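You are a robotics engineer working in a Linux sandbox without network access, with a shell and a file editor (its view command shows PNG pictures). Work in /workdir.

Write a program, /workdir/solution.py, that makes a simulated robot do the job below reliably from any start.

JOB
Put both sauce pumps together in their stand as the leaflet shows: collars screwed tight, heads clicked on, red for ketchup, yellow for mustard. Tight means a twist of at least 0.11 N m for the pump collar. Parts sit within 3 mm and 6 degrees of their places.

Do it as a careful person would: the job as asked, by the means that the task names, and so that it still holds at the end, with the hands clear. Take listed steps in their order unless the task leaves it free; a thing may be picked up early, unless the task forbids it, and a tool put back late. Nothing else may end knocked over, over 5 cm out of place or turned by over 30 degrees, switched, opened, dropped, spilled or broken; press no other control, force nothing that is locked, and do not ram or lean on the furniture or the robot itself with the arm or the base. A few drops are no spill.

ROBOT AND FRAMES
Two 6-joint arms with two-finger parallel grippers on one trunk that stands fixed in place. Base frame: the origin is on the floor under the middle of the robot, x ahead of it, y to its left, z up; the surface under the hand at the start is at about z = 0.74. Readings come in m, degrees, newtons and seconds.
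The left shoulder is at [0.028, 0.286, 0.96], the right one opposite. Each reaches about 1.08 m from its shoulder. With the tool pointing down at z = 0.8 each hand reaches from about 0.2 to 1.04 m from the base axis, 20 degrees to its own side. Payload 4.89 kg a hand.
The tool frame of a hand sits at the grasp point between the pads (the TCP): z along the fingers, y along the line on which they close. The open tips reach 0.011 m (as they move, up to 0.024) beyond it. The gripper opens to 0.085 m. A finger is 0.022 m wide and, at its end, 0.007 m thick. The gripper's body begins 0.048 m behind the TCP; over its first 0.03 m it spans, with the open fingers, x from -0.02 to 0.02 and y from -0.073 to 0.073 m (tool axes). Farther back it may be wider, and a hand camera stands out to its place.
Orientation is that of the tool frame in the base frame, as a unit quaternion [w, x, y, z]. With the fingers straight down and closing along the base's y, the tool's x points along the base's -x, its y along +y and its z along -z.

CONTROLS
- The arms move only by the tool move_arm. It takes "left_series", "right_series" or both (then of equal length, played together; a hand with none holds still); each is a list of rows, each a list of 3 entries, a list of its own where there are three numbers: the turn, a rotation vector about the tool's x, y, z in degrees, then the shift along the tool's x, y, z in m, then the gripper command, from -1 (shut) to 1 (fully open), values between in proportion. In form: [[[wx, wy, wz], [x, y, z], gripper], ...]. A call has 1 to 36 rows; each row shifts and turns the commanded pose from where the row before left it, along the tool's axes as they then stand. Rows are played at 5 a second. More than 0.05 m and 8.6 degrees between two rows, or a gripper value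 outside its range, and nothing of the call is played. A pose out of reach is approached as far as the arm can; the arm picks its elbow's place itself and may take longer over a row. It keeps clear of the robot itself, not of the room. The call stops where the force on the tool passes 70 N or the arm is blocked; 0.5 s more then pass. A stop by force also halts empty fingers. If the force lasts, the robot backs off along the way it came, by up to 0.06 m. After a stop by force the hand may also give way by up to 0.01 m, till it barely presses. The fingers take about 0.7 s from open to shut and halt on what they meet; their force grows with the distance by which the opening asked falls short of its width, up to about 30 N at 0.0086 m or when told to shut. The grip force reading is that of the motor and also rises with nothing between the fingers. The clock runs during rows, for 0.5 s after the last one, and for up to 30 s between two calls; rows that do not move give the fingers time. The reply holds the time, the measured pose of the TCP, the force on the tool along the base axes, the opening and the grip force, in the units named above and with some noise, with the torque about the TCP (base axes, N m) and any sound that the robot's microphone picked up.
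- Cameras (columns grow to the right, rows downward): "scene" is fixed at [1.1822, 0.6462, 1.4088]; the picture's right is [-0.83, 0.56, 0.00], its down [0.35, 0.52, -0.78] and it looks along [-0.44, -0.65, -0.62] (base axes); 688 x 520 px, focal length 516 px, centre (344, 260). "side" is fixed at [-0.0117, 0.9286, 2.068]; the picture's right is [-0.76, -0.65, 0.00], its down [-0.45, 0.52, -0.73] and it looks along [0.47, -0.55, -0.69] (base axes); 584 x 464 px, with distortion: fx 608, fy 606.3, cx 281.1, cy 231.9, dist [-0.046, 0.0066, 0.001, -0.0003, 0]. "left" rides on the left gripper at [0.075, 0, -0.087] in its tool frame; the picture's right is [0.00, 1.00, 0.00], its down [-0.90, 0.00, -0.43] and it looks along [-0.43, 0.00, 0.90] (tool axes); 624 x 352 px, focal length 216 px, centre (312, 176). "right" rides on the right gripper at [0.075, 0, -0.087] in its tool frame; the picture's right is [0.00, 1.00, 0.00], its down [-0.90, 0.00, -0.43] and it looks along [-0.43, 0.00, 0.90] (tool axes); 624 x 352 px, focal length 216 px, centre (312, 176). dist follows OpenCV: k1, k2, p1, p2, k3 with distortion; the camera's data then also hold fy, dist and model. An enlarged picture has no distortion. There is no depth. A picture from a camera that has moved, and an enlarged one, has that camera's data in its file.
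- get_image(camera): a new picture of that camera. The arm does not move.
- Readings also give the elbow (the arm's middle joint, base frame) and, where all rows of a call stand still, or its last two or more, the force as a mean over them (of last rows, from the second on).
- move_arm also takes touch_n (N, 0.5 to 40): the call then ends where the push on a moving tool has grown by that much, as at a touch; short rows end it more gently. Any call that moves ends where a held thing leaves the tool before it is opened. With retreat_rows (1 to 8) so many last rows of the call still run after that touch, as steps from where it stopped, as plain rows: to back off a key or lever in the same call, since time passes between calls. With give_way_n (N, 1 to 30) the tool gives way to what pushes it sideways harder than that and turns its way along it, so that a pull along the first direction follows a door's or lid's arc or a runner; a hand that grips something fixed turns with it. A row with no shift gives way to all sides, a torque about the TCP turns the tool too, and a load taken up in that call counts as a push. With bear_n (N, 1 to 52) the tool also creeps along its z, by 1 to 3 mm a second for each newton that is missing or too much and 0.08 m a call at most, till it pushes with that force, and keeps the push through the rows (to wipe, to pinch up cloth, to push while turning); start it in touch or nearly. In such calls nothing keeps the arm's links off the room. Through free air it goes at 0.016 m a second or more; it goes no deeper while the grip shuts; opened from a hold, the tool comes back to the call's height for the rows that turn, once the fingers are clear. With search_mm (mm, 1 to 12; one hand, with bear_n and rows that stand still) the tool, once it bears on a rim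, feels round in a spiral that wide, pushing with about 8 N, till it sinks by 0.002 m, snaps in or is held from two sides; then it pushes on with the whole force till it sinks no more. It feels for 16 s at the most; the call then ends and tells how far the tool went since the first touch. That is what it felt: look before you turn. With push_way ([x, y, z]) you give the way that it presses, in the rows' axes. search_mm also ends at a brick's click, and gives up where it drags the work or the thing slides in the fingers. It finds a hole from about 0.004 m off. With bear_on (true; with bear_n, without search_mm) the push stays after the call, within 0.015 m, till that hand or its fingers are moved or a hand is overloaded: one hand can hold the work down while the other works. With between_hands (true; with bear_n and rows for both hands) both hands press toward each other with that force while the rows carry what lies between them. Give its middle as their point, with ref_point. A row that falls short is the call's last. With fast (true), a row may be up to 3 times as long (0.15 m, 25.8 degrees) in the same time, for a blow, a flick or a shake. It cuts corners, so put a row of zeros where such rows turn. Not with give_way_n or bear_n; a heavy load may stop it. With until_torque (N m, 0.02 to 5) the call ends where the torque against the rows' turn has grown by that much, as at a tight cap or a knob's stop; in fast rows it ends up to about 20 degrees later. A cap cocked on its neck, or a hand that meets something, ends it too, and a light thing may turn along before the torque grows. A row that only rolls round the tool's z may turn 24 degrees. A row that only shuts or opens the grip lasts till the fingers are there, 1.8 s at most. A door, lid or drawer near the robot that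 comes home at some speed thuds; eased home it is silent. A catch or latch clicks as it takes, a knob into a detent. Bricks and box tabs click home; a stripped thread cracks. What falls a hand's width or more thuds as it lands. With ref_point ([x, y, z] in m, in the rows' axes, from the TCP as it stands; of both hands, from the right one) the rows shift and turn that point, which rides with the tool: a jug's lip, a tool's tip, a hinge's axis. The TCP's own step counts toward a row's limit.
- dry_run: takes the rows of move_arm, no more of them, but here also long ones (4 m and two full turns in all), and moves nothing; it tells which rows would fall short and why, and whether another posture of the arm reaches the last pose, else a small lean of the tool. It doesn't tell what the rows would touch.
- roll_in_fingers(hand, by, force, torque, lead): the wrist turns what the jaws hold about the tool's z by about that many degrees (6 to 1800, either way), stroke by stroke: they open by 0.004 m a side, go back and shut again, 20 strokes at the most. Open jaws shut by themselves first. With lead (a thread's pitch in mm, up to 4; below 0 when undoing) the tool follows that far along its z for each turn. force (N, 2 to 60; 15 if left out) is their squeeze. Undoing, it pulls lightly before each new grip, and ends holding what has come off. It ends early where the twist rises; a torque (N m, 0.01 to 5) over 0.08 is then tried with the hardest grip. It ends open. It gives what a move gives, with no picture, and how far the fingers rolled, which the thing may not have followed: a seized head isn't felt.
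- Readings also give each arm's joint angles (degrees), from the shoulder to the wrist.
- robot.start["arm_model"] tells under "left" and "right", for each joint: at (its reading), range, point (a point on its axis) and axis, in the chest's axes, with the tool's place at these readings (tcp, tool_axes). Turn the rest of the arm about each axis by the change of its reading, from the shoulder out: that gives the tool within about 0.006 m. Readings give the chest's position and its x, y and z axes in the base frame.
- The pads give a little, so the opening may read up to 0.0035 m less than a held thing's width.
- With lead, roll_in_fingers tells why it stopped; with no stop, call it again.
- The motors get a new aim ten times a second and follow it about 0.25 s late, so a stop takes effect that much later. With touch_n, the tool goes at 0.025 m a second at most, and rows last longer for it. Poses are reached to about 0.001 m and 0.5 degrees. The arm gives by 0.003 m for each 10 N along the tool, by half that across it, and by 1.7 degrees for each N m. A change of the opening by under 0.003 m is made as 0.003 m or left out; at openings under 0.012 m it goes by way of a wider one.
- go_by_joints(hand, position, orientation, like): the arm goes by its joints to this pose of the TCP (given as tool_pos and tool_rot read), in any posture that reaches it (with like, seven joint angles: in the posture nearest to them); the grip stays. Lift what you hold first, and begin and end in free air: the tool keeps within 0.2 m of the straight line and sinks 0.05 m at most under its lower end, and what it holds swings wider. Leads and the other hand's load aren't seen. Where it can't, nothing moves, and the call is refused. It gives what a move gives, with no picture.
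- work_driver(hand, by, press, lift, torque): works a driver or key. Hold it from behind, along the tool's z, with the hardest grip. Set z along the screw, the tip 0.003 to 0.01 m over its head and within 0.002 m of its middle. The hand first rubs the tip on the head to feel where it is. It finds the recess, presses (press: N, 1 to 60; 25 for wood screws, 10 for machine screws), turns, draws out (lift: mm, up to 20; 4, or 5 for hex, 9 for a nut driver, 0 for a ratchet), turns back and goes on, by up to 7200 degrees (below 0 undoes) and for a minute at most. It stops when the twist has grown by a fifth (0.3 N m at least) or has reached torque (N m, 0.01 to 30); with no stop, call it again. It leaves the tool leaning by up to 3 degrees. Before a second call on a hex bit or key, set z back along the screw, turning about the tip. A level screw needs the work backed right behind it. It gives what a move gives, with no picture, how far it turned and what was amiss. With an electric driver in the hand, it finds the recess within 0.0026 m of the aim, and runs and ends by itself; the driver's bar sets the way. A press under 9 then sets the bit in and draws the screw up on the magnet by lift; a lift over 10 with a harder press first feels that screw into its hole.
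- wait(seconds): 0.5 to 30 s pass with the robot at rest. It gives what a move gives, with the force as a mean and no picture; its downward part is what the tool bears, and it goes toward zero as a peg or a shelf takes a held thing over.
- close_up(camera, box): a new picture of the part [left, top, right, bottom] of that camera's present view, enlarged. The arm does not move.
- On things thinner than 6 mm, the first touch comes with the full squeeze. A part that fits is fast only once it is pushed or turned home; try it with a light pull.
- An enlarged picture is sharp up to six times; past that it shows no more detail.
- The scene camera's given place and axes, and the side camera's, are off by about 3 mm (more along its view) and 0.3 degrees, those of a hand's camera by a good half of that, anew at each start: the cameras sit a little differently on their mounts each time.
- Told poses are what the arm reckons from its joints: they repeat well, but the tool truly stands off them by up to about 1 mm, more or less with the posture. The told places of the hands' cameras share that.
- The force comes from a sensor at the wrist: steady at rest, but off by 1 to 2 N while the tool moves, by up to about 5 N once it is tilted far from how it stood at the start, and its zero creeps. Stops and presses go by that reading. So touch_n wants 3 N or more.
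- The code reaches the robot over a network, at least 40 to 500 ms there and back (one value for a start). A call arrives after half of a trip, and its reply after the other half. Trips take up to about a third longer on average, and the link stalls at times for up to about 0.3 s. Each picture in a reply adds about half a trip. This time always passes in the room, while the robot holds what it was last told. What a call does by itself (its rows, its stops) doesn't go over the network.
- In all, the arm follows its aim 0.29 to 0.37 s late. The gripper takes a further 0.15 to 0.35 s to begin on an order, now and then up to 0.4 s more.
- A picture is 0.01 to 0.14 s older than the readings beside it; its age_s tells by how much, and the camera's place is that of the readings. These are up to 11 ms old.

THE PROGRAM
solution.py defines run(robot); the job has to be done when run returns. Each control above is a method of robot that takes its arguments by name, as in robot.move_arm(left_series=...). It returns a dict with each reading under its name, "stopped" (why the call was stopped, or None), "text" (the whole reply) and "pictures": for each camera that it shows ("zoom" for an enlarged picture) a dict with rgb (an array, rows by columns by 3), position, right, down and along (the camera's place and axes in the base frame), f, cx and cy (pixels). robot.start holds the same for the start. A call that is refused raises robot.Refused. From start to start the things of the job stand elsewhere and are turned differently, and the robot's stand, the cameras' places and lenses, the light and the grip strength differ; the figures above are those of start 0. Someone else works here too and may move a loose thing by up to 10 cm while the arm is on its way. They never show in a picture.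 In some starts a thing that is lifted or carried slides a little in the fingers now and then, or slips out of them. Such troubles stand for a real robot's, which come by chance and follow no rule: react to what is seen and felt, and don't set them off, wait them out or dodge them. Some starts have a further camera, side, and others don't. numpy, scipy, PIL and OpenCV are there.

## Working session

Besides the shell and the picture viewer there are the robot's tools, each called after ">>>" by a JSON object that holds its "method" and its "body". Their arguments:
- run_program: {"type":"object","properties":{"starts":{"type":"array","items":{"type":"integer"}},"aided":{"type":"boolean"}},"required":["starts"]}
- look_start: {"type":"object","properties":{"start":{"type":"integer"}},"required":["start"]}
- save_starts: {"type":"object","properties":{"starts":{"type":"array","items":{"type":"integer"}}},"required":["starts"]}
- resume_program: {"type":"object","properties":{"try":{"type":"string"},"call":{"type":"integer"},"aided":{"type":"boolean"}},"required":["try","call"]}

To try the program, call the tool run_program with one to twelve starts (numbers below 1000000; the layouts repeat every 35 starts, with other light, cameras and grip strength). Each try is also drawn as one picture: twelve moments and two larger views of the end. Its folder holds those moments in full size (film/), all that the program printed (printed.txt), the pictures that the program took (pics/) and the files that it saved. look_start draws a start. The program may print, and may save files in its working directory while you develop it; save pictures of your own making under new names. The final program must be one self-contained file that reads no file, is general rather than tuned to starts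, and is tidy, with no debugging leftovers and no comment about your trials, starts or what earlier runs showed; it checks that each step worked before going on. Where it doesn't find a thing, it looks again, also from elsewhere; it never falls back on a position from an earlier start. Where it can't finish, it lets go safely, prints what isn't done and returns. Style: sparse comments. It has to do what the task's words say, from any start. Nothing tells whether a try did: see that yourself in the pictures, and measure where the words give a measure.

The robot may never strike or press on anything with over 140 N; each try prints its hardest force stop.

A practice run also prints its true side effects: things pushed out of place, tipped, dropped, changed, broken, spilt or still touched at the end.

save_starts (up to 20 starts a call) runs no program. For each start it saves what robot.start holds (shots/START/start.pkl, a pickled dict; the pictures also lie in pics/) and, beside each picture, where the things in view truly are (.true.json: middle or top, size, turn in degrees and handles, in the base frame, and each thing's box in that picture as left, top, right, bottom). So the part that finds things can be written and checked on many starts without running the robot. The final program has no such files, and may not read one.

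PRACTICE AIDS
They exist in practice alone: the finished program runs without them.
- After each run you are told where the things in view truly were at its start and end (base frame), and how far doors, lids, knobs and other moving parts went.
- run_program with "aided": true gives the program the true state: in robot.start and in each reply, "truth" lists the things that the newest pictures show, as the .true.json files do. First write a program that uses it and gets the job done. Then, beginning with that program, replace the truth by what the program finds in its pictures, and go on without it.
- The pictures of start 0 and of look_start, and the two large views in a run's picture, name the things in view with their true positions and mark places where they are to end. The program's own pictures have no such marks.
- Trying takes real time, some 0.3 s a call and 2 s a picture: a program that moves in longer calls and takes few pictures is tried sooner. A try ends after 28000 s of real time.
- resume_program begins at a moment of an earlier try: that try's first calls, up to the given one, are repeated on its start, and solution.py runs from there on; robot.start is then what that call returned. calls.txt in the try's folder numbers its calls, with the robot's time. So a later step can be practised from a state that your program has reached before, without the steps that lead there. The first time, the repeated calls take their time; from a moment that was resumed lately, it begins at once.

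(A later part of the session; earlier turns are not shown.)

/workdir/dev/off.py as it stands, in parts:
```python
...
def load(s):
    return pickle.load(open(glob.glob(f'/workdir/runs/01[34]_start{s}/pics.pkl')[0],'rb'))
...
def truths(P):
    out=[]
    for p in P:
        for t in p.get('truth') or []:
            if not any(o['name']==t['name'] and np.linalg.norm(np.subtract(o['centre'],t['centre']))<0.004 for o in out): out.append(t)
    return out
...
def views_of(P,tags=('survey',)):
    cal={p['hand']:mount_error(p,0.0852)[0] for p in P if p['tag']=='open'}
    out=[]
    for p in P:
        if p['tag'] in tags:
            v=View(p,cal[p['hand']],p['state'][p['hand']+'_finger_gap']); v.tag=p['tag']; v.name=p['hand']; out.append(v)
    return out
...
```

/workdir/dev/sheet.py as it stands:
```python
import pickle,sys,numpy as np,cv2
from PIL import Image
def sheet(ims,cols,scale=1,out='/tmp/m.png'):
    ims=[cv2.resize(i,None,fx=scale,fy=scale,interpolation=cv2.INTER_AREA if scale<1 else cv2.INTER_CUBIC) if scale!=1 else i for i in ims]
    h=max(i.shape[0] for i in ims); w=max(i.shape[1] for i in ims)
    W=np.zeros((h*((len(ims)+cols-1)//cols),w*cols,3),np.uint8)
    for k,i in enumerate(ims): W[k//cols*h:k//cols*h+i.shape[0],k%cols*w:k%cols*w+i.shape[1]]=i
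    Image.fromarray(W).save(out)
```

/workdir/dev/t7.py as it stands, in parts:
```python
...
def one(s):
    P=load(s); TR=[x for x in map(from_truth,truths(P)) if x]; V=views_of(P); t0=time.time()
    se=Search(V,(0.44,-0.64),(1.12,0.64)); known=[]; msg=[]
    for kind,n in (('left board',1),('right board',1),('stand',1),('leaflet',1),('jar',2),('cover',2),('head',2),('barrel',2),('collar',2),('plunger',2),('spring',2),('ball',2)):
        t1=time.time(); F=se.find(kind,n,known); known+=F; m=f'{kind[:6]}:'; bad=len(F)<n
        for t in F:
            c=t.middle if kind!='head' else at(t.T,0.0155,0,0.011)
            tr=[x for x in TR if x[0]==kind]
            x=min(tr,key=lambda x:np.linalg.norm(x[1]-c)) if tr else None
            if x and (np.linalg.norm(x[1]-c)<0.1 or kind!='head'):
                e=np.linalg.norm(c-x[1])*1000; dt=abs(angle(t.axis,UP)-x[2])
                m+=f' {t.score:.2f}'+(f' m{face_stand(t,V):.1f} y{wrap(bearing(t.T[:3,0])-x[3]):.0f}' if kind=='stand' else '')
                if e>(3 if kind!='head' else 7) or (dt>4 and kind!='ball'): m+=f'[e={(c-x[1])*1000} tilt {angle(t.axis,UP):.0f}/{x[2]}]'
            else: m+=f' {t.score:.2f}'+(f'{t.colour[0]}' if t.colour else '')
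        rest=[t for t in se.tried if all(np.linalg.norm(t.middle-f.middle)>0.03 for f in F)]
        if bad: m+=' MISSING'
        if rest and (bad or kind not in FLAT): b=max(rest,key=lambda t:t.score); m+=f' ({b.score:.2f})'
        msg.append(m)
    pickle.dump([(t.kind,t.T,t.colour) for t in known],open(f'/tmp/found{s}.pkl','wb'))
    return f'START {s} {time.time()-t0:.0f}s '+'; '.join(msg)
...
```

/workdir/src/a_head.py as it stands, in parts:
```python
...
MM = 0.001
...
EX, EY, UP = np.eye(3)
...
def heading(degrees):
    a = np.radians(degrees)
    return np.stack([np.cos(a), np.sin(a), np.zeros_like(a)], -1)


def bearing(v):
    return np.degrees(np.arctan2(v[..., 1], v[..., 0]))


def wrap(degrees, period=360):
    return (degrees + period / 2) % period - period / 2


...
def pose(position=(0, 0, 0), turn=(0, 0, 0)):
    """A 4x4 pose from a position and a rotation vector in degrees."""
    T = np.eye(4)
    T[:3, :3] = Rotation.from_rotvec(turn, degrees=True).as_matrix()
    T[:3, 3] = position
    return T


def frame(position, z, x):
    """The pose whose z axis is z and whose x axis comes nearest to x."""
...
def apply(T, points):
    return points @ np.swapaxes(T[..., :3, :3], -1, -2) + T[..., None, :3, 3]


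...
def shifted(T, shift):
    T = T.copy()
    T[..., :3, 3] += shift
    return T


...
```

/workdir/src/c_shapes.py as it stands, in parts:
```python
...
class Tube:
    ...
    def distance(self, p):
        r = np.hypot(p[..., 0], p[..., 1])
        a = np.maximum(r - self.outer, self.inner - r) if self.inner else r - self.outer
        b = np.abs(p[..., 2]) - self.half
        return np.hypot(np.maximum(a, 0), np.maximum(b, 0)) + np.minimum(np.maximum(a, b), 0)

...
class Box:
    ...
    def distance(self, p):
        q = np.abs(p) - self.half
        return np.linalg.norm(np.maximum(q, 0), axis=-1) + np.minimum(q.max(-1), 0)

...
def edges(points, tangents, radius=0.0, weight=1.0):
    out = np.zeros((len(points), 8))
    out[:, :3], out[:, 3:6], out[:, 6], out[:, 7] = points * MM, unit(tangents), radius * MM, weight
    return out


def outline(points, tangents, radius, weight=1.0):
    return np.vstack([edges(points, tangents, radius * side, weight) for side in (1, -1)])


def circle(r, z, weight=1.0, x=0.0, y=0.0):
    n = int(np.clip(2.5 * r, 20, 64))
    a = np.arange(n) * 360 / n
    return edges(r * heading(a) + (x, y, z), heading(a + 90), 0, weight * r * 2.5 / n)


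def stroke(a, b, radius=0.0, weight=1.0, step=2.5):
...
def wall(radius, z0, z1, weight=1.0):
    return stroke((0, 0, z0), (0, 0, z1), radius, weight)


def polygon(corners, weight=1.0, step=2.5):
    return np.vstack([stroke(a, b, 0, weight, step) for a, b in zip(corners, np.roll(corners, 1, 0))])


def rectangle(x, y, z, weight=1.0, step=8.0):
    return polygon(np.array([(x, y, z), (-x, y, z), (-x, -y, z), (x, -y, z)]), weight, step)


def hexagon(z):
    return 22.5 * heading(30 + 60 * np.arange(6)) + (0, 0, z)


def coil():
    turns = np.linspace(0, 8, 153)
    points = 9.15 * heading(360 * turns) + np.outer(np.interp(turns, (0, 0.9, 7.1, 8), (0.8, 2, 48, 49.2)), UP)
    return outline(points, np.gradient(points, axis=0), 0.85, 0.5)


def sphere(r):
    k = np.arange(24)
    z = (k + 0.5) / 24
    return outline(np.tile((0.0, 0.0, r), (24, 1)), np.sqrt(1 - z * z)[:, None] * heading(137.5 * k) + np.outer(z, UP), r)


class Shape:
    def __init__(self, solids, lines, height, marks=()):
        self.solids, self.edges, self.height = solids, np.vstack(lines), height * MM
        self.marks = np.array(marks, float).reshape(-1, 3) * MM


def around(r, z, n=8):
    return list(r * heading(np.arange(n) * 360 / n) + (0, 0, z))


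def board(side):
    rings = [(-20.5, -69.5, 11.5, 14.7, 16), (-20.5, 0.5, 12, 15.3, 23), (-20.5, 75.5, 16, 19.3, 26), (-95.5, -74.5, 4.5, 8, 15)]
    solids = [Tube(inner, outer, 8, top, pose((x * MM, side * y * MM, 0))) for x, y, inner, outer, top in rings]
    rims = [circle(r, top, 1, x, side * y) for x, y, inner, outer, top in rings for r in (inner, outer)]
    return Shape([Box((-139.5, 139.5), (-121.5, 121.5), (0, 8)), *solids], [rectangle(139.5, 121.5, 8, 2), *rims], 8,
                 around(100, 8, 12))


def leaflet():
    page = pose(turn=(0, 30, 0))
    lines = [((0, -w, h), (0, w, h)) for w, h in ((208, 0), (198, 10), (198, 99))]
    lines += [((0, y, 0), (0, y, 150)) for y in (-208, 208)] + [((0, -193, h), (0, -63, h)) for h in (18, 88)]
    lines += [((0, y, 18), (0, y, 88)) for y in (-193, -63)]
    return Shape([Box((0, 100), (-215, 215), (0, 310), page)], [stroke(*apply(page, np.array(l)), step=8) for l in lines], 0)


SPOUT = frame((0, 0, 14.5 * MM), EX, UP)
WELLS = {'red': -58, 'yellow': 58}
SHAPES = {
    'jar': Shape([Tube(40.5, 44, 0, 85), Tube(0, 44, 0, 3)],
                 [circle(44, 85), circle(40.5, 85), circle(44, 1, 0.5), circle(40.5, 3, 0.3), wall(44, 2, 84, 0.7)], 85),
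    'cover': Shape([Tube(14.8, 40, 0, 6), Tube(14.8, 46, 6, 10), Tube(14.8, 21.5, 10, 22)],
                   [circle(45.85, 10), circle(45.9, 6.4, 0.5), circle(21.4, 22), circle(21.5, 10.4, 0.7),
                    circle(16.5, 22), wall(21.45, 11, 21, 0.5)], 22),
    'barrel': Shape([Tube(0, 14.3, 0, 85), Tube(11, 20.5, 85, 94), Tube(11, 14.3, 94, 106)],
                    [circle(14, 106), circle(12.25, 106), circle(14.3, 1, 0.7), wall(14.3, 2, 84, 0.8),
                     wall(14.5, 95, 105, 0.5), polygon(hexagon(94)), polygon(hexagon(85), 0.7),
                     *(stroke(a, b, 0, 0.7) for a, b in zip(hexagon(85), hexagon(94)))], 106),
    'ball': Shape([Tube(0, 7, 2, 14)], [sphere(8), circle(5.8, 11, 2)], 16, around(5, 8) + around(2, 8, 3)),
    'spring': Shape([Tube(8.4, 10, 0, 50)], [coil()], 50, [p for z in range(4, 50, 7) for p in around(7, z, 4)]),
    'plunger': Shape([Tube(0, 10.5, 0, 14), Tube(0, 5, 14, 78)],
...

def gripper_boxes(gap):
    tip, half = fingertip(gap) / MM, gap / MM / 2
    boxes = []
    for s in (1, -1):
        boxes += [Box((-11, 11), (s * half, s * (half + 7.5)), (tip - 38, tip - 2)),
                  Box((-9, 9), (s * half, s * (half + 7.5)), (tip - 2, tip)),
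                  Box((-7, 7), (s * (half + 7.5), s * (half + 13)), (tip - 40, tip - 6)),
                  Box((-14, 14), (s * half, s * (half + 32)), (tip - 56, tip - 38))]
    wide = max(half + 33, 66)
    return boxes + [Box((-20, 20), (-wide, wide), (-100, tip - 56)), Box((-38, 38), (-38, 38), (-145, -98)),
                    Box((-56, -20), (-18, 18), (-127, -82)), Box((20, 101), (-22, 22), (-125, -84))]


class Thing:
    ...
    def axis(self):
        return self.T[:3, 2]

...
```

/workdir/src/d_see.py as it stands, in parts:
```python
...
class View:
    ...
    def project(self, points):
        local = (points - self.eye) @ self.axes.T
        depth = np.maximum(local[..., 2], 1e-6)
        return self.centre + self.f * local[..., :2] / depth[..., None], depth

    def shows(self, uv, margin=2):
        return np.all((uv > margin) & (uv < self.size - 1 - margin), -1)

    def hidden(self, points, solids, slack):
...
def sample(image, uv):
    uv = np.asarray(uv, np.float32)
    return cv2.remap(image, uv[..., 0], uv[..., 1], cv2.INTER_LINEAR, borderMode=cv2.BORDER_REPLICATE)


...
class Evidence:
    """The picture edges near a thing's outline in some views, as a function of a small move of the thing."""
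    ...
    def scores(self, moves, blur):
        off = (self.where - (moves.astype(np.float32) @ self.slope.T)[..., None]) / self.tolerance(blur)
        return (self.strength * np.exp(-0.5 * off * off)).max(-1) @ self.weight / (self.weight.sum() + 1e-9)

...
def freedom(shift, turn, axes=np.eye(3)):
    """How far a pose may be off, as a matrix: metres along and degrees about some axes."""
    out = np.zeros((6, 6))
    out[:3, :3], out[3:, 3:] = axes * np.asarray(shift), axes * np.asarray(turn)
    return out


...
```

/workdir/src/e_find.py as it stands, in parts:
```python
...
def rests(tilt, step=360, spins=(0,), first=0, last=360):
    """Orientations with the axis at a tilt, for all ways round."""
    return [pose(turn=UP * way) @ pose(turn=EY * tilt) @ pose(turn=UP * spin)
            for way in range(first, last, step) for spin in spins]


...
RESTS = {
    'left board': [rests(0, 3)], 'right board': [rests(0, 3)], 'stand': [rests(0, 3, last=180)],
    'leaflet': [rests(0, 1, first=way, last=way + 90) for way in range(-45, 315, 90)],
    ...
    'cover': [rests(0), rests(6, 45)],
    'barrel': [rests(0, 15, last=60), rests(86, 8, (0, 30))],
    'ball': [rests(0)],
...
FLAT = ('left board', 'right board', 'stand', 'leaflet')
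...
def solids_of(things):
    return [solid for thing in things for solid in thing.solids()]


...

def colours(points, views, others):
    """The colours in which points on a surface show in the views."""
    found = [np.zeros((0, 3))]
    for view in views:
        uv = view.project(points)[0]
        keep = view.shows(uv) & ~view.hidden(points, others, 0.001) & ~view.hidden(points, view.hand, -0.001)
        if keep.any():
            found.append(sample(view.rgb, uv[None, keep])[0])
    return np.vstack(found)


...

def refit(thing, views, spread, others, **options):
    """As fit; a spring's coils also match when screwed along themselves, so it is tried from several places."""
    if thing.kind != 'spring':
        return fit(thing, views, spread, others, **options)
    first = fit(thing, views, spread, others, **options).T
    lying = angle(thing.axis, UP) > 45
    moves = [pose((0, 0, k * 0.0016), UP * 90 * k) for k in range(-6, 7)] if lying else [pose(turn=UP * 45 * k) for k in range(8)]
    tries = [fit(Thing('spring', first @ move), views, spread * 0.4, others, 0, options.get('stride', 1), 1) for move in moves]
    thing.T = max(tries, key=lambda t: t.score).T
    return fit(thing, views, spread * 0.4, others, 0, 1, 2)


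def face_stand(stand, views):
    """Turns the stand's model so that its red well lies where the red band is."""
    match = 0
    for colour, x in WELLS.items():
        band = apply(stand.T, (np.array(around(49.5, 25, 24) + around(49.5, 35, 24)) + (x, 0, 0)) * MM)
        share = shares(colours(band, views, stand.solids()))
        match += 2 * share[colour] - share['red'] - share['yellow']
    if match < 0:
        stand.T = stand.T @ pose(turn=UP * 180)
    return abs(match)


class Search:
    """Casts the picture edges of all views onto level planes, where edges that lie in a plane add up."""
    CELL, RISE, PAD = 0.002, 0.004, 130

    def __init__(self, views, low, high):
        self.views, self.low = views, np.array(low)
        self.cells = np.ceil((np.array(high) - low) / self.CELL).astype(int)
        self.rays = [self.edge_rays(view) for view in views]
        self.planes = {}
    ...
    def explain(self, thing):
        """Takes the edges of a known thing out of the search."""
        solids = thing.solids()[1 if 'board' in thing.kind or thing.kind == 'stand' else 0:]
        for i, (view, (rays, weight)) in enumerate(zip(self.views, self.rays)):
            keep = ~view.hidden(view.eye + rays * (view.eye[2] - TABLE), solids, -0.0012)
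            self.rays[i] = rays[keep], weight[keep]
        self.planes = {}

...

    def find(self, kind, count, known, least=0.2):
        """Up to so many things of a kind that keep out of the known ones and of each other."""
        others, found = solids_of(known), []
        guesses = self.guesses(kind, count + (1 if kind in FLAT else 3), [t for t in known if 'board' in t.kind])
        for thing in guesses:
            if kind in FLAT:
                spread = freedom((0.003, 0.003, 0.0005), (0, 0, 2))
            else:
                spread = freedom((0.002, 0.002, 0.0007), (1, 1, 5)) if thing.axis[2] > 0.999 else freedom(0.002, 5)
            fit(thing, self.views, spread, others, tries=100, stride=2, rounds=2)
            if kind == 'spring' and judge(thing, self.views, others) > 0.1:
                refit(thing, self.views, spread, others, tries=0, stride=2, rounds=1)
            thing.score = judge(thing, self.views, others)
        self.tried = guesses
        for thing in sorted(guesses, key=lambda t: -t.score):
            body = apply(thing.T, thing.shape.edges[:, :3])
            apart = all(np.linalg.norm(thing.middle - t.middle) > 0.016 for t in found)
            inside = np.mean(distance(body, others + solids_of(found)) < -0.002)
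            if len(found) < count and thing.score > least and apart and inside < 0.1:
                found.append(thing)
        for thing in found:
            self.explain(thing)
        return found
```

View /tmp/m.png

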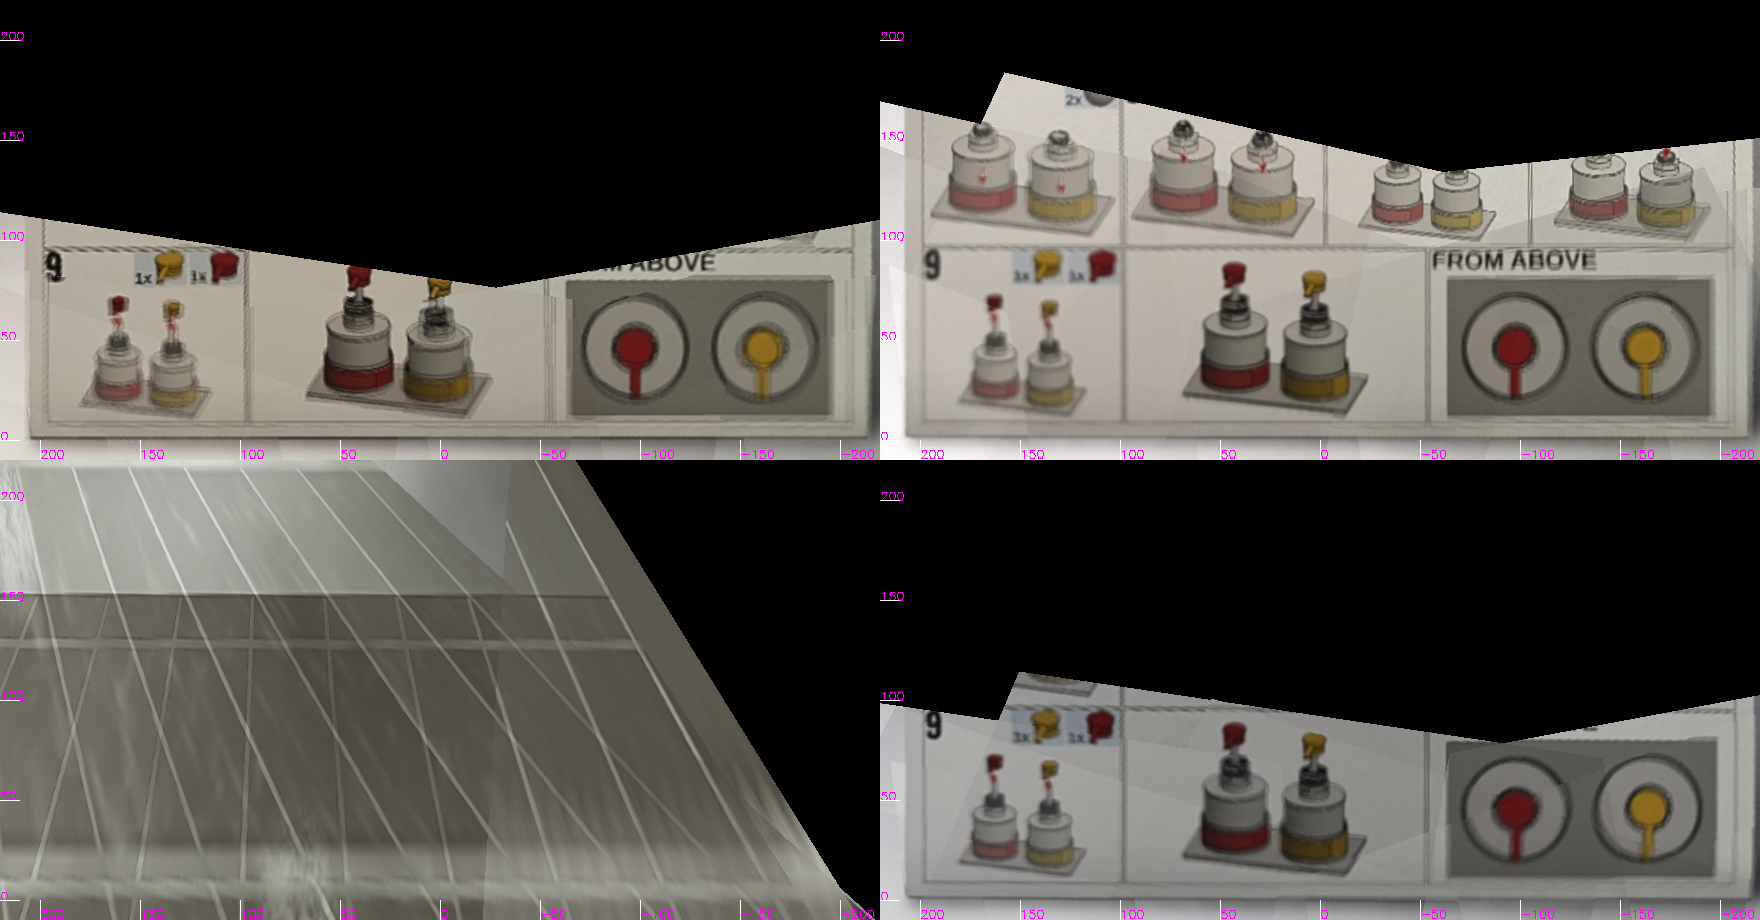

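```bash
cd /workdir && python3 - <<'E'
p='src/c_shapes.py'; s=open(p).read()
a=s.index('class Shape:'); b=s.index('def gripper_boxes')
s=s[:a]+'''class Shape:
    """Solids, edges, and patches of surface: (the looks that a patch may have, the share expected, its points)."""

    def __init__(self, solids, lines, height, *patches):
        self.solids, self.edges, self.height = solids, np.vstack(lines), height * MM
        self.patches = [(looks.split(), share, np.vstack(points) * MM) for looks, share, *points in patches]


def around(r, z, n=8, x=0):
    return r * heading(np.arange(n) * 360 / n) + (x, 0, z)


def board(side):
    rings = [(-20.5, -69.5, 11.5, 14.7, 16), (-20.5, 0.5, 12, 15.3, 23), (-20.5, 75.5, 16, 19.3, 26), (-95.5, -74.5, 4.5, 8, 15)]
    solids = [Tube(inner, outer, 8, top, pose((x * MM, side * y * MM, 0))) for x, y, inner, outer, top in rings]
    rims = [circle(r, top, 1, x, side * y) for x, y, inner, outer, top in rings for r in (inner, outer)]
    return Shape([Box((-139.5, 139.5), (-121.5, 121.5), (0, 8)), *solids], [rectangle(139.5, 121.5, 8, 2), *rims], 8,
                 ('blue green', 0.5, around(100, 8, 12)))


def leaflet():
    page = frame((0, 0, 0), (-np.sqrt(3), 0, 1), -EY)
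    lines = [((-w, h, 0), (w, h, 0)) for w, h in ((211, 1), (201, 9), (201, 97))]
    lines += [((x, 9, 0), (x, 97, 0)) for x in (-211, -201, -101.5, 49.5, 201, 211)]
    lines = [stroke(*apply(page, np.array(ends)), step=8) for ends in lines]
    lines.append(polygon(apply(page, np.array([(59.5, 12, 0), (193.5, 12, 0), (193.5, 80, 0), (59.5, 80, 0)])), 2, 8))
    lines += [polygon(apply(page, around(26, 0, 12, x) + 46 * EY), 1, 7) for x in (93.5, 158.5)]
    spots = [(colour, 0.4, apply(page, around(4, 0, 4, x) + 46 * EY)) for colour, x in (('red', 93.5), ('yellow', 158.5))]
    return Shape([Box((-215, 215), (0, 310), (-100, 0), page)], lines, 0, *spots)


SPOUT = frame((0, 0, 14.5 * MM), EX, UP)
WELLS = {'red': -58, 'yellow': 58}
SHAPES = {
    'jar': Shape([Tube(40.5, 44, 0, 85), Tube(0, 44, 0, 3)],
                 [circle(44, 85), circle(40.5, 85), circle(44, 1, 0.5), circle(40.5, 3, 0.3), wall(44, 2, 84, 0.7)], 85),
    'cover': Shape([Tube(14.8, 40, 0, 6), Tube(14.8, 46, 6, 10), Tube(14.8, 21.5, 10, 22)],
                   [circle(45.85, 10), circle(45.9, 6.4, 0.5), circle(21.4, 22), circle(21.5, 10.4, 0.7),
                    circle(16.5, 22), wall(21.45, 11, 21, 0.5)], 22),
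    'barrel': Shape([Tube(0, 14.3, 0, 85), Tube(11, 20.5, 85, 94), Tube(11, 14.3, 94, 106)],
                    [circle(14, 106), circle(12.25, 106), circle(14.3, 1, 0.7), wall(14.3, 2, 84, 0.8),
                     wall(14.5, 95, 105, 0.5), polygon(hexagon(94)), polygon(hexagon(85), 0.7),
                     *(stroke(a, b, 0, 0.7) for a, b in zip(hexagon(85), hexagon(94)))], 106),
    'ball': Shape([Tube(0, 7, 2, 14)], [sphere(8), circle(5.8, 11, 2)], 16, ('glitter', 1, around(5, 8), around(2, 8, 3))),
    'spring': Shape([Tube(8.4, 10, 0, 50)], [coil()], 50, ('glitter', 1, *(around(7, z, 4) for z in range(1, 50, 6)))),
    'plunger': Shape([Tube(0, 10.5, 0, 14), Tube(0, 5, 14, 78)],
                     [circle(10.5, 14), circle(10.5, 0.5), wall(10.5, 1, 13), wall(5, 15, 77), circle(5, 78, 1.5)], 78,
                     ('dark', 0.4, around(10.5, 7), around(8, 14))),
    'collar': Shape([Tube(5.7, 19.5, 0, 17)], [circle(19.6, 17), circle(19.6, 0), wall(19.8, 1, 16), circle(7.2, 17)], 17,
                    ('dark', 0.4, around(13, 17), around(19.5, 8))),
    'head': Shape([Tube(0, 15, 0, 14), Tube(0, 16.9, 14, 22), Tube(0, 4.25, 15, 44, SPOUT)],
                  [outline(around(15.4, 20.5, 40), heading(np.arange(40) * 9 + 90), 1.5),
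                   circle(15, 0), wall(15, 1, 10), wall((15, 16.9), 10, 20),
                   stroke((17, 0, 14.5), (34, 0, 14.5), 4.25, 1.5), stroke((35, 0, 14), (43, 0, 8.5), 4.25, 1.5)], 22,
                  ('red yellow', 0.5, around(10, 22), around(15, 6), [(x, 0, 18.7) for x in (22, 27, 32)])),
    'stand': Shape([Box((-122, 122), (-64, 64), (0, 2)),
                    *(Tube(inner, 49, 0, top, pose((x * MM, 0, 0))) for x in WELLS.values() for inner, top in ((45.5, 50), (0, 8)))],
                   [rectangle(122, 64, 2, 1.5), *(circle(r, 50, 1, x) for x in WELLS.values() for r in (45.5, 49))], 50,
                   *((colour, 0.25, around(49.5, 22, 24, x), around(49.5, 30, 24, x)) for colour, x in WELLS.items())),
    'left board': board(1), 'right board': board(-1), 'leaflet': leaflet(),
}


'''+s[b:]
open(p,'w').write(s)
p='src/e_find.py'; s=open(p).read()
a=s.index('def colours('); b=s.index('def refit(')
s=s[:a]+'''def looks(points, views, others):
    """Which part of some points on a surface shows red, yellow, blue, green or dark, or glitters as small steel does."""
    found = [np.zeros((1, 4))]
    for view in views:
        uv = view.project(points)[0]
        uv = uv[None, view.shows(uv) & ~view.hidden(points, others, 0.001) & ~view.hidden(points, view.hand, -0.001)]
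        if uv.size:
            energy = sample(view.tensor, uv)[0] @ (1, 0, 1)
            found.append(np.c_[cv2.cvtColor(sample(view.rgb, uv), cv2.COLOR_RGB2HSV)[0], energy / (energy + view.noise ** 2)])
    hue, saturation, value, busy = np.vstack(found).T
    vivid = saturation * value > 12 + 0.2 * value
    out = {name: np.mean(vivid & (np.abs(wrap(hue - middle)) < width))
           for name, middle, width in (('red', 357, 22), ('yellow', 48, 22), ('blue', 212, 28), ('green', 145, 32))}
    return {**out, 'dark': np.mean(~vivid & (value < 130)), 'glitter': (busy.mean() / 0.75) ** 2}


def judge(thing, views, others):
    """The edge score, lowered where the surface looks wrong or little of the thing was seen."""
    score = thing.score * thing.seen / (thing.seen + 0.15)
    for names, expected, points in thing.shape.patches:
        shiny = names == ['glitter']
        share = looks(apply(thing.T, points), views, others if shiny else others + thing.solids())
        thing.colour = max(names, key=share.get)
        score *= np.clip(share[thing.colour] / expected, 0.25, 2 if shiny else 1)
    return score


'''+s[b:]
a=s.index('def face_stand('); b=s.index('class Search')
s=s[:a]+s[b:]
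s=s.replace("'stand': [rests(0, 3, last=180)],","'stand': [rests(0, 3, last=180), rests(0, 3, first=180)],")
s=s.replace("rests(86, 8, (0, 30))]","rests(86, 5, (0, 30), last=180), rests(86, 5, (0, 30), first=180)]")
s=s.replace("k * 0.0016","k * 0.00185").replace("range(-6, 7)]","range(-5, 6)]")
s=s.replace("thing.T = max(tries, key=lambda t: t.score).T","thing.T = max(tries, key=lambda t: judge(t, views, others)).T")
open(p,'w').write(s)
p='dev/t7.py'; s=open(p).read()
s=s.replace(" m{face_stand(t,V):.1f}","")
s=s.replace("else: m+=f' {t.score:.2f}'+(f'{t.colour[0]}' if t.colour else '')","else: m+=f' {t.score:.2f}'+(f'{t.colour[0]}' if kind=='head' else '')+(f' {t.T[:2,3]*1000} {bearing(t.T[:3,0]):.0f}' if kind=='leaflet' else '')")
s=s.replace("if rest and (bad or kind not in FLAT)","if rest and (bad or 'board' not in kind)")
open(p,'w').write(s)
E
export OMP_NUM_THREADS=1 OPENBLAS_NUM_THREADS=1; python3 dev/t7.py
```

```text
START 0 14s left b: 0.45; right : 0.53; stand: 0.37 y-1 (0.05); leafle: 0.49 [1018.62 -109.19] 2 (0.02); jar: 0.62 0.48 (0.12); cover: 0.58 0.58 (0.15); head: 0.66y 0.49 (0.05); barrel: 0.39 0.39 (0.22); collar: 0.51 0.41 (0.09); plunge: 0.53 0.41 (0.19); spring: 0.38 0.28 (0.13); ball: 0.60 0.48 (0.06)
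START 2 14s left b: 0.38; right : 0.49; stand: MISSING (0.16); leafle: 0.45 [958.98 -87.13] -2 (0.02); jar: 0.63 0.48 (0.20); cover: 0.52 0.48 (0.22); head: 0.64y 0.43 (0.06); barrel: 0.44 0.38 (0.17); collar: 0.46 0.43 (0.10); plunge: 0.41 0.33 (0.18); spring: 0.30 0.26 (0.07); ball: 0.45 0.38 (0.03)
START 3 13s left b: 0.44; right : 0.54; stand: 0.33 y-1 (0.05); leafle: 0.48 [1028.04   25.53] -1 (0.02); jar: 0.67 0.60 (0.11); cover: 0.62 0.56 (0.11); head: 0.62y 0.48 (0.06); barrel: 0.50 0.41 (0.23); collar: 0.56 0.50 (0.15); plunge: 0.50 0.44 (0.32); spring: 0.49 0.34 (0.10); ball: 0.71 0.55 (0.04)
START 4 12s left b: 0.48; right : 0.52; stand: 0.35 y0 (0.06); leafle: 0.48 [1012.07   25.53] -2 (0.02); jar: 0.65 0.61 (0.13); cover: 0.58 0.57 (0.15); head: 0.71y 0.53 (0.05); barrel: 0.39 0.32[e=[2.48 0.46 1.91] tilt 88/87] (0.27); collar: 0.48 0.44 (0.18); plunge: 0.48 0.43 (0.22); spring: 0.34 0.34 (0.05); ball: 0.53 0.47 (0.04)
START 5 13s left b: 0.46; right : 0.48; stand: 0.28 y-0 (0.05); leafle: 0.48 [ 975.47 -104.66] -1 (0.02); jar: 0.56 0.54 (0.12); cover: 0.59 0.53 (0.18); head: 0.51 0.39y (0.06); barrel: 0.41 0.33 (0.23); collar: 0.52 0.50 (0.15); plunge: 0.43 0.39 (0.23); spring: 0.32 0.32 (0.10); ball: 0.73 0.39 (0.04)
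START 7 13s left b: 0.46; right : 0.53; stand: 0.29 y-0 (0.05); leafle: 0.45 [961.17 -16.35] -1 (0.02); jar: 0.69 0.62 (0.13); cover: 0.62 0.56 (0.15); head: 0.66y 0.46[e=[ 1.61  0.79 -0.99] tilt 22/29] (0.05); barrel: 0.52 0.43 (0.24); collar: 0.48 0.45 (0.10); plunge: 0.47 0.37 (0.25); spring: 0.35 0.33 (0.11); ball: 0.65 0.53 (0.04)
START 8 13s left b: 0.51; right : 0.51; stand: 0.32 y-1 (0.04); leafle: 0.46 [966.96  48.34] 3 (0.01); jar: 0.56 0.52 (0.14); cover: 0.57 0.55 (0.12); head: 0.60y 0.54 (0.04); barrel: 0.39[e=[-1.41 -2.61 -0.6 ] tilt 0/0] 0.33 (0.22); collar: 0.45 0.43 (0.12); plunge: 0.43 0.39 (0.22); spring: 0.43 0.34 (0.08); ball: 0.51 0.47 (0.04)
START 9 15s left b: 0.48; right : 0.53; stand: 0.34 y0 (0.04); leafle: 0.48 [965.79  -9.02] 3 (0.02); jar: 0.66 0.57 (0.13); cover: 0.62 0.52 (0.12); head: 0.58y 0.50 (0.05); barrel: 0.45 0.40 (0.23); collar: 0.54 0.46 (0.14); plunge: 0.52 0.40 (0.25); spring: 0.34 0.33 (0.09); ball: 0.53 0.48 (0.04)
START 12 13s left b: 0.48; right : 0.46; stand: MISSING (0.11); leafle: 0.46 [1027.38   99.63] -2 (0.02); jar: 0.64 0.57 (0.19); cover: 0.60 0.44 (0.18); head: 0.52y 0.48 (0.05); barrel: 0.43 0.40 (0.19); collar: 0.50 0.47 (0.10); plunge: 0.42 0.41 (0.23); spring: 0.43 0.28 (0.13); ball: 0.69 0.48 (0.04)
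START 15 14s left b: 0.45; right : 0.47; stand: 0.32 y-0 (0.05); leafle: 0.43 [967.36 105.7 ] 3 (0.02); jar: 0.62 0.54 (0.12); cover: 0.58 0.52 (0.13); head: 0.62y 0.53 (0.06); barrel: 0.53 0.37 (0.22); collar: 0.47 0.40 (0.14); plunge: 0.48 0.48 (0.24); spring: 0.38 0.30 (0.10); ball: 0.52 0.48 (0.04)
START 19 13s left b: 0.52; right : 0.52; stand: 0.21 y-0 (0.05); leafle: 0.45 [976.98 -62.46] 0 (0.02); jar: 0.64 0.58 (0.13); cover: 0.61 0.56 (0.15); head: 0.61y 0.55 (0.05); barrel: 0.55 0.45[e=[ 3.24 -0.21 -2.03] tilt 86/87] (0.17); collar: 0.53[e=[ 3.03 -0.55  0.24] tilt 0/0] 0.50 (0.18); plunge: 0.44 0.44 (0.21); spring: 0.36 0.29 (0.07); ball: 0.52 0.43 (0.05)
START 25 13s left b: 0.43; right : 0.53; stand: 0.38 y-0 (0.06); leafle: 0.41 [960.51 -25.73] 1 (0.02); jar: 0.67 0.55 (0.12); cover: 0.54 0.51 (0.14); head: 0.63y 0.42[e=[-0.38 -0.06 -0.77] tilt 18/13] (0.08); barrel: 0.40 0.38 (0.27); collar: 0.50 0.48 (0.15); plunge: 0.45 0.41 (0.11); spring: 0.53 0.29 (0.08); ball: 0.47 0.39 (0.04)
START 28 13s left b: 0.42; right : 0.50; stand: 0.35 y0 (0.06); leafle: 0.47 [980.72 161.19] 1 (0.05); jar: 0.68 0.51 (0.12); cover: 0.51 0.47 (0.12); head: 0.68y 0.50 (0.05); barrel: 0.45 0.37 (0.21); collar: 0.50 0.43 (0.15); plunge: 0.50 0.41 (0.20); spring: 0.34 0.34 (0.09); ball: 0.72 0.40 (0.04)
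START 30 13s left b: 0.45; right : 0.45; stand: 0.32 y-1 (0.01); leafle: 0.43 [570.67  41.86] 180 (0.02); jar: 0.64 0.57 (0.11); cover: 0.59 0.46 (0.17); head: 0.56y 0.46 (0.05); barrel: 0.46 0.39 (0.26); collar: 0.51 0.49 (0.12); plunge: 0.56 0.32 (0.18); spring: 0.37 0.22 (0.06); ball: 0.53 0.31 (0.05)
START 34 13s left b: 0.46; right : 0.51; stand: 0.35 y-0 (0.06); leafle: 0.45 [ 967.06 -107.35] 2 (0.02); jar: 0.62 0.51 (0.12); cover: 0.53 0.42 (0.14); head: 0.68y 0.43 (0.06); barrel: 0.41 0.28[e=[-143.93 -366.51    1.28] tilt 87/87] (0.27); collar: 0.55 0.47 (0.09); plunge: 0.39 0.38 (0.19); spring: 0.36 0.28 (0.12); ball: 0.51 0.50 (0.04)
```

```bash
cd /workdir && cat > /tmp/d3.py <<'E'
exec(open('/workdir/dev/off.py').read())
for s in (2,12,19,0):
    P=load(s); V=views_of(P); x=[x for x in map(from_truth,truths(P)) if x and x[0]=='stand'][0]
    t=fit(Thing('stand',pose((*x[1][:2],0.74),UP*x[3])),V,freedom((0.002,0.002,0.0005),(0,0,1)))
    print(s,[(z,[round(looks(apply(t.T,around(49.5,z,24,xx)*MM),V,t.solids())[c],2) for c,xx in WELLS.items()]) for z in range(6,50,6)])
for s in (34,8,4,19):
  P=load(s); V=views_of(P)
  for x in [x for x in map(from_truth,truths(P)) if x and x[0]=='barrel' and x[2]>45]:
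    out=[]
    for way in range(0,360,10):
      for spin in (0,30):
        T=pose(turn=UP*way)@pose(turn=EY*87)@pose(turn=UP*spin); t=Thing('barrel',T); t.T=shifted(T,x[1]-t.middle)
        fit(t,V,freedom(0.002,5),tries=100,stride=2,rounds=2); out.append((round(t.score,2),way,spin,(t.middle-x[1])*1000,t))
    out.sort(key=lambda o:-o[0]); print(s,x,[o[:4] for o in out[:3]])
    t=out[0][4]
    for z in (2,3,4,5,22,23,24,25,26): 
        E=Evidence(Thing('barrel',t.T,shape=Shape(t.shape.solids,[circle(14.3,z)],106)),V,[],0.001); print(z,round(float(E.scores(np.zeros((1,6)),0.0003)[0]),2),end='; ')
    print()
E
python3 /tmp/d3.py
```

```text
2 [(6, [np.float64(0.07), np.float64(0.16)]), (12, [np.float64(0.06), np.float64(0.18)]), (18, [np.float64(0.09), np.float64(0.3)]), (24, [np.float64(0.13), np.float64(0.28)]), (30, [np.float64(0.18), np.float64(0.31)]), (36, [np.float64(0.22), np.float64(0.28)]), (42, [np.float64(0.15), np.float64(0.23)]), (48, [np.float64(0.08), np.float64(0.09)])]
12 [(6, [np.float64(0.06), np.float64(0.23)]), (12, [np.float64(0.08), np.float64(0.29)]), (18, [np.float64(0.1), np.float64(0.31)]), (24, [np.float64(0.1), np.float64(0.28)]), (30, [np.float64(0.11), np.float64(0.24)]), (36, [np.float64(0.12), np.float64(0.2)]), (42, [np.float64(0.1), np.float64(0.1)]), (48, [np.float64(0.05), np.float64(0.02)])]
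19 [(6, [np.float64(0.06), np.float64(0.21)]), (12, [np.float64(0.09), np.float64(0.33)]), (18, [np.float64(0.13), np.float64(0.35)]), (24, [np.float64(0.15), np.float64(0.46)]), (30, [np.float64(0.17), np.float64(0.44)]), (36, [np.float64(0.12), np.float64(0.36)]), (42, [np.float64(0.12), np.float64(0.24)]), (48, [np.float64(0.09), np.float64(0.07)])]
0 [(6, [np.float64(0.22), np.float64(0.19)]), (12, [np.float64(0.2), np.float64(0.22)]), (18, [np.float64(0.27), np.float64(0.33)]), (24, [np.float64(0.33), np.float64(0.41)]), (30, [np.float64(0.33), np.float64(0.43)]), (36, [np.float64(0.25), np.float64(0.43)]), (42, [np.float64(0.17), np.float64(0.27)]), (48, [np.float64(0.08), np.float64(0.12)])]
34 ('barrel', array([0.87, 0.35, 0.76]), 87, 50.0) [(0.35, 50, 0, array([ 1.  , -0.4 , -0.74])), (0.35, 60, 0, array([ 1.15, -0.44, -0.59])), (0.33, 40, 0, array([ 0.86, -0.26, -0.59]))]
2 0.17; 3 0.05; 4 0.06; 5 0.06; 22 0.04; 23 0.09; 24 0.06; 25 0.11; 26 0.05; 
8 ('barrel', array([0.61, 0.3 , 0.76]), 87, 46.0) [(0.52, 130, 0, array([-0.35, -0.06, -1.97])), (0.52, 140, 0, array([-0.34, -0.08, -1.8 ])), (0.42, 130, 30, array([-0.2 , -0.22, -1.89]))]
2 0.03; 3 0.04; 4 0.08; 5 0.07; 22 0.09; 23 0.26; 24 0.21; 25 0.2; 26 0.16; 
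4 ('barrel', array([0.79, 0.46, 0.76]), 87, 180.0) [(0.4, 90, 0, array([ 1.15,  0.82, -1.  ])), (0.39, 100, 0, array([1.62, 0.55, 0.05])), (0.34, 90, 30, array([ 1.19,  0.89, -0.96]))]
2 0.05; 3 0.02; 4 0.06; 5 0.07; 22 0.04; 23 0.1; 24 0.07; 25 0.15; 26 0.05; 
19 ('barrel', array([0.75, 0.46, 0.76]), 87, -118.0) [(0.44, 60, 0, array([ 2.2 , -0.5 , -0.11])), (0.43, 70, 0, array([ 2.05, -0.61,  0.2 ])), (0.37, 60, 30, array([ 1.94, -0.53,  0.33]))]
2 0.09; 3 0.03; 4 0.05; 5 0.08; 22 0.12; 23 0.21; 24 0.17; 25 0.3; 26 0.07; 
19 ('barrel', array([ 0.57, -0.14,  0.76]), 87, 40.0) [(0.61, 130, 0, array([-0.65,  0.25,  0.42])), (0.61, 140, 0, array([-0.63,  0.2 ,  0.45])), (0.59, 120, 0, array([-0.47,  0.09,  0.38]))]
2 0.16; 3 0.06; 4 0.05; 5 0.05; 22 0.1; 23 0.23; 24 0.14; 25 0.18; 26 0.07; 
```

```bash
cd /workdir && python3 - <<'E'
p='src/c_shapes.py'; s=open(p).read()
s=s.replace("(colour, 0.25, around(49.5, 22, 24, x), around(49.5, 30, 24, x))","(colour, 0.1, around(49.5, 26, 24, x), around(49.5, 33, 24, x))")
s=s.replace("[circle(14, 106), circle(12.25, 106), circle(14.3, 1, 0.7), wall(14.3, 2, 84, 0.8),","[circle(14, 106), circle(12.25, 106), circle(14.3, 1, 0.7), circle(14.3, 24, 0.3), wall(14.3, 2, 84, 0.8),")
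open(p,'w').write(s)
p='src/e_find.py'; s=open(p).read()
a=s.index('def refit('); b=s.index('class Search')
s=s[:a]+'''def refit(thing, views, spread, others, slides, stride=1):
    """Long parts also match, less well, when slid or spun along themselves: tries those poses too."""
    steps = np.arange(-5, 6) if slides else np.zeros(1)
    if thing.kind == 'spring':
        moves = [(0.00185 * k, 90 * k) for k in steps] if slides else [(0, spin) for spin in range(0, 360, 45)]
    elif thing.kind in ('barrel', 'plunger'):
        moves = [(0.0025 * k, spin) for k in steps[::2] for spin in ((0, 20, 40) if thing.kind == 'barrel' else (0,))]
    else:
        return thing
    tries = [Thing(thing.kind, thing.T @ pose(UP * slide, UP * spin)) for slide, spin in [(0, 0)] + moves]
    thing.T = max(tries, key=lambda t: judge(fit(t, views, spread * 0.5, others, 0, stride, 1), views, others)).T
    return fit(thing, views, spread * 0.5, others, 0, 1, 2)


'''+s[b:]
s=s.replace("""            if kind == 'spring' and judge(thing, self.views, others) > 0.1:
                refit(thing, self.views, spread, others, tries=0, stride=2, rounds=1)
            thing.score = judge(thing, self.views, others)
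""","""            thing.rank = judge(thing, self.views, others)
        for thing in sorted(guesses, key=lambda t: -t.rank)[:count + 2]:
            refit(thing, self.views, thing.spread, others, thing.axis[2] < 0.7, 2)
        for thing in guesses:
            thing.score = judge(thing, self.views, others)
""").replace("                spread = freedom((0.003","                thing.spread = freedom((0.003").replace("                spread = freedom((0.002","                thing.spread = freedom((0.002").replace("fit(thing, self.views, spread, others, tries=100","fit(thing, self.views, thing.spread, others, tries=100")
open(p,'w').write(s)
E
python3 - <<'E'
p='/workdir/src/e_find.py'; s=open(p).read()
a=s.index('    def find(')
s=s[:a]+'''    def find(self, kind, count, known, least=0.2):
        """Up to so many things of a kind that keep out of the known ones and of each other."""
        others, found = solids_of(known), []
        guesses = self.guesses(kind, count + (1 if kind in FLAT else 3), [t for t in known if 'board' in t.kind])
        guesses.sort(key=lambda t: -judge(fit(t, self.views, leeway(t), others, 100, 2, 2), self.views, others))
        for thing in guesses[:count + 3]:
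            thing.score = judge(refit(thing, self.views, leeway(thing), others, thing.axis[2] < 0.7, 2), self.views, others)
        self.tried = guesses[:count + 3]
        for thing in sorted(guesses[:count + 3], key=lambda t: -t.score):
            body = apply(thing.T, thing.shape.edges[:, :3])
            apart = all(np.linalg.norm(thing.middle - t.middle) > 0.016 for t in found)
            inside = np.mean(distance(body, others + solids_of(found)) < -0.002)
            if len(found) < count and thing.score > least and apart and inside < 0.1:
                found.append(thing)
        for thing in found:
            self.explain(thing)
        return found
'''
s=s.replace('''def refit(''','''def leeway(thing):
    """How far a roughly known pose of a resting thing may be off."""
    if thing.kind in FLAT:
        return freedom((0.003, 0.003, 0.0005), (0, 0, 2))
    return freedom((0.002, 0.002, 0.0007), (1, 1, 5)) if thing.axis[2] > 0.999 else freedom(0.002, 5)


def refit(''')
open(p,'w').write(s)
E
cd /workdir; sed -i 's/if e>(3 if/if e>(3.5 if/' dev/t7.py; export OMP_NUM_THREADS=1 OPENBLAS_NUM_THREADS=1; python3 dev/t7.py | sed 's/left b.*stand/stand/; s/leafle[^;]*;//'
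```

```text
START 0 14s stand: 0.37 y-1 (0.05);  jar: 0.62 0.48; cover: 0.58 0.58 (0.15); head: 0.66y 0.49 (0.05); barrel: 0.39 0.39 (0.22); collar: 0.51 0.41 (0.09); plunge: 0.53 0.41 (0.22); spring: 0.38 0.28 (0.13); ball: 0.60 0.48 (0.06)
START 2 14s stand: 0.34 y-1 (0.05);  jar: 0.63 0.48; cover: 0.52 0.48 (0.12); head: 0.64y 0.43 (0.07); barrel: 0.45 0.38 (0.23); collar: 0.46 0.43 (0.15); plunge: 0.42 0.34 (0.23); spring: 0.30 0.25 (0.09); ball: 0.45 0.38 (0.04)
START 3 14s stand: 0.39 y-1 (0.05);  jar: 0.67 0.60; cover: 0.62 0.56 (0.11); head: 0.62y 0.48 (0.06); barrel: 0.49 0.41 (0.24); collar: 0.56 0.50 (0.15); plunge: 0.50 0.45 (0.33); spring: 0.49 0.34 (0.10); ball: 0.71 0.55 (0.04)
START 4 15s stand: 0.38 y0 (0.06);  jar: 0.65 0.61; cover: 0.58 0.57 (0.15); head: 0.71y 0.53 (0.05); barrel: 0.41 0.32[e=[2.52 0.7  2.73] tilt 87/87] (0.27); collar: 0.48 0.44 (0.18); plunge: 0.48 0.43 (0.23); spring: 0.35 0.33 (0.05); ball: 0.53 0.47 (0.04)
START 5 17s stand: 0.35 y-0 (0.05);  jar: 0.56 0.54; cover: 0.59 0.53 (0.18); head: 0.51 0.39y (0.06); barrel: 0.42 0.35 (0.23); collar: 0.52 0.50 (0.15); plunge: 0.43 0.41; spring: 0.32 0.31 (0.10); ball: 0.73 0.39 (0.04)
START 7 19s stand: 0.38 y-0 (0.05);  jar: 0.69 0.62; cover: 0.62 0.56 (0.15); head: 0.66y 0.46[e=[ 1.61  0.79 -0.99] tilt 22/29] (0.05); barrel: 0.54 0.43 (0.24); collar: 0.48 0.45 (0.10); plunge: 0.48 0.37 (0.26); spring: 0.35 0.32 (0.11); ball: 0.65 0.53 (0.04)
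START 8 18s stand: 0.32 y-1 (0.04);  jar: 0.56 0.52 (0.14); cover: 0.57 0.55 (0.12); head: 0.60y 0.54; barrel: 0.42 0.39 (0.20); collar: 0.45 0.43 (0.12); plunge: 0.44 0.40 (0.23); spring: 0.42 0.34 (0.09); ball: 0.51 0.47 (0.04)
START 9 21s stand: 0.34 y0 (0.04);  jar: 0.66 0.57; cover: 0.62 0.52 (0.12); head: 0.58y 0.50 (0.05); barrel: 0.44 0.40 (0.21); collar: 0.54 0.46 (0.14); plunge: 0.52 0.40 (0.25); spring: 0.34 0.31 (0.09); ball: 0.53 0.48 (0.04)
START 12 20s stand: 0.31 y-0 (0.05);  jar: 0.64 0.57 (0.12); cover: 0.60 0.44 (0.14); head: 0.52y 0.48 (0.06); barrel: 0.42 0.41 (0.20); collar: 0.50 0.47 (0.13); plunge: 0.41 0.41 (0.25); spring: 0.43 0.28 (0.13); ball: 0.69 0.48 (0.04)
START 15 17s stand: 0.33 y-0 (0.05);  jar: 0.62 0.54 (0.12); cover: 0.58 0.52 (0.13); head: 0.62y 0.53 (0.06); barrel: 0.52 0.37 (0.21); collar: 0.47 0.40 (0.14); plunge: 0.49 0.48; spring: 0.38 0.30 (0.10); ball: 0.52 0.48 (0.04)
START 19 16s stand: 0.36 y-0 (0.05);  jar: 0.64 0.58; cover: 0.61 0.56 (0.15); head: 0.61y 0.55 (0.05); barrel: 0.53 0.45[e=[ 3.27 -0.13 -2.55] tilt 86/87] (0.17); collar: 0.53 0.50 (0.18); plunge: 0.45 0.44 (0.21); spring: 0.36 0.29 (0.06); ball: 0.52 0.43 (0.05)
START 25 15s stand: 0.38 y-0 (0.06);  jar: 0.67 0.55 (0.12); cover: 0.54 0.51 (0.14); head: 0.63y 0.42[e=[-0.38 -0.06 -0.77] tilt 18/13] (0.08); barrel: 0.39 0.37 (0.26); collar: 0.50 0.48 (0.15); plunge: 0.46 0.42; spring: 0.54 0.29 (0.08); ball: 0.47 0.39 (0.04)
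START 28 14s stand: 0.35 y0 (0.06);  jar: 0.68 0.51; cover: 0.51 0.47 (0.12); head: 0.68y 0.50 (0.05); barrel: 0.43 0.38 (0.22); collar: 0.50 0.43 (0.15); plunge: 0.50 0.41 (0.20); spring: 0.35 0.34 (0.10); ball: 0.72 0.40 (0.04)
START 30 15s stand: 0.32 y-1 (0.01);  jar: 0.64 0.57; cover: 0.59 0.46 (0.17); head: 0.56y 0.46 (0.05); barrel: 0.46 0.40 (0.26); collar: 0.51 0.49 (0.12); plunge: 0.56 0.33; spring: 0.35 0.22 (0.06); ball: 0.53 0.31 (0.05)
START 34 15s stand: 0.35 y-0 (0.06);  jar: 0.62 0.51 (0.12); cover: 0.53 0.42 (0.14); head: 0.68y 0.43 (0.06); barrel: 0.42 0.28 (0.27); collar: 0.55 0.47 (0.09); plunge: 0.40 0.39 (0.19); spring: 0.36 0.28 (0.12); ball: 0.51 0.50 (0.04)
```

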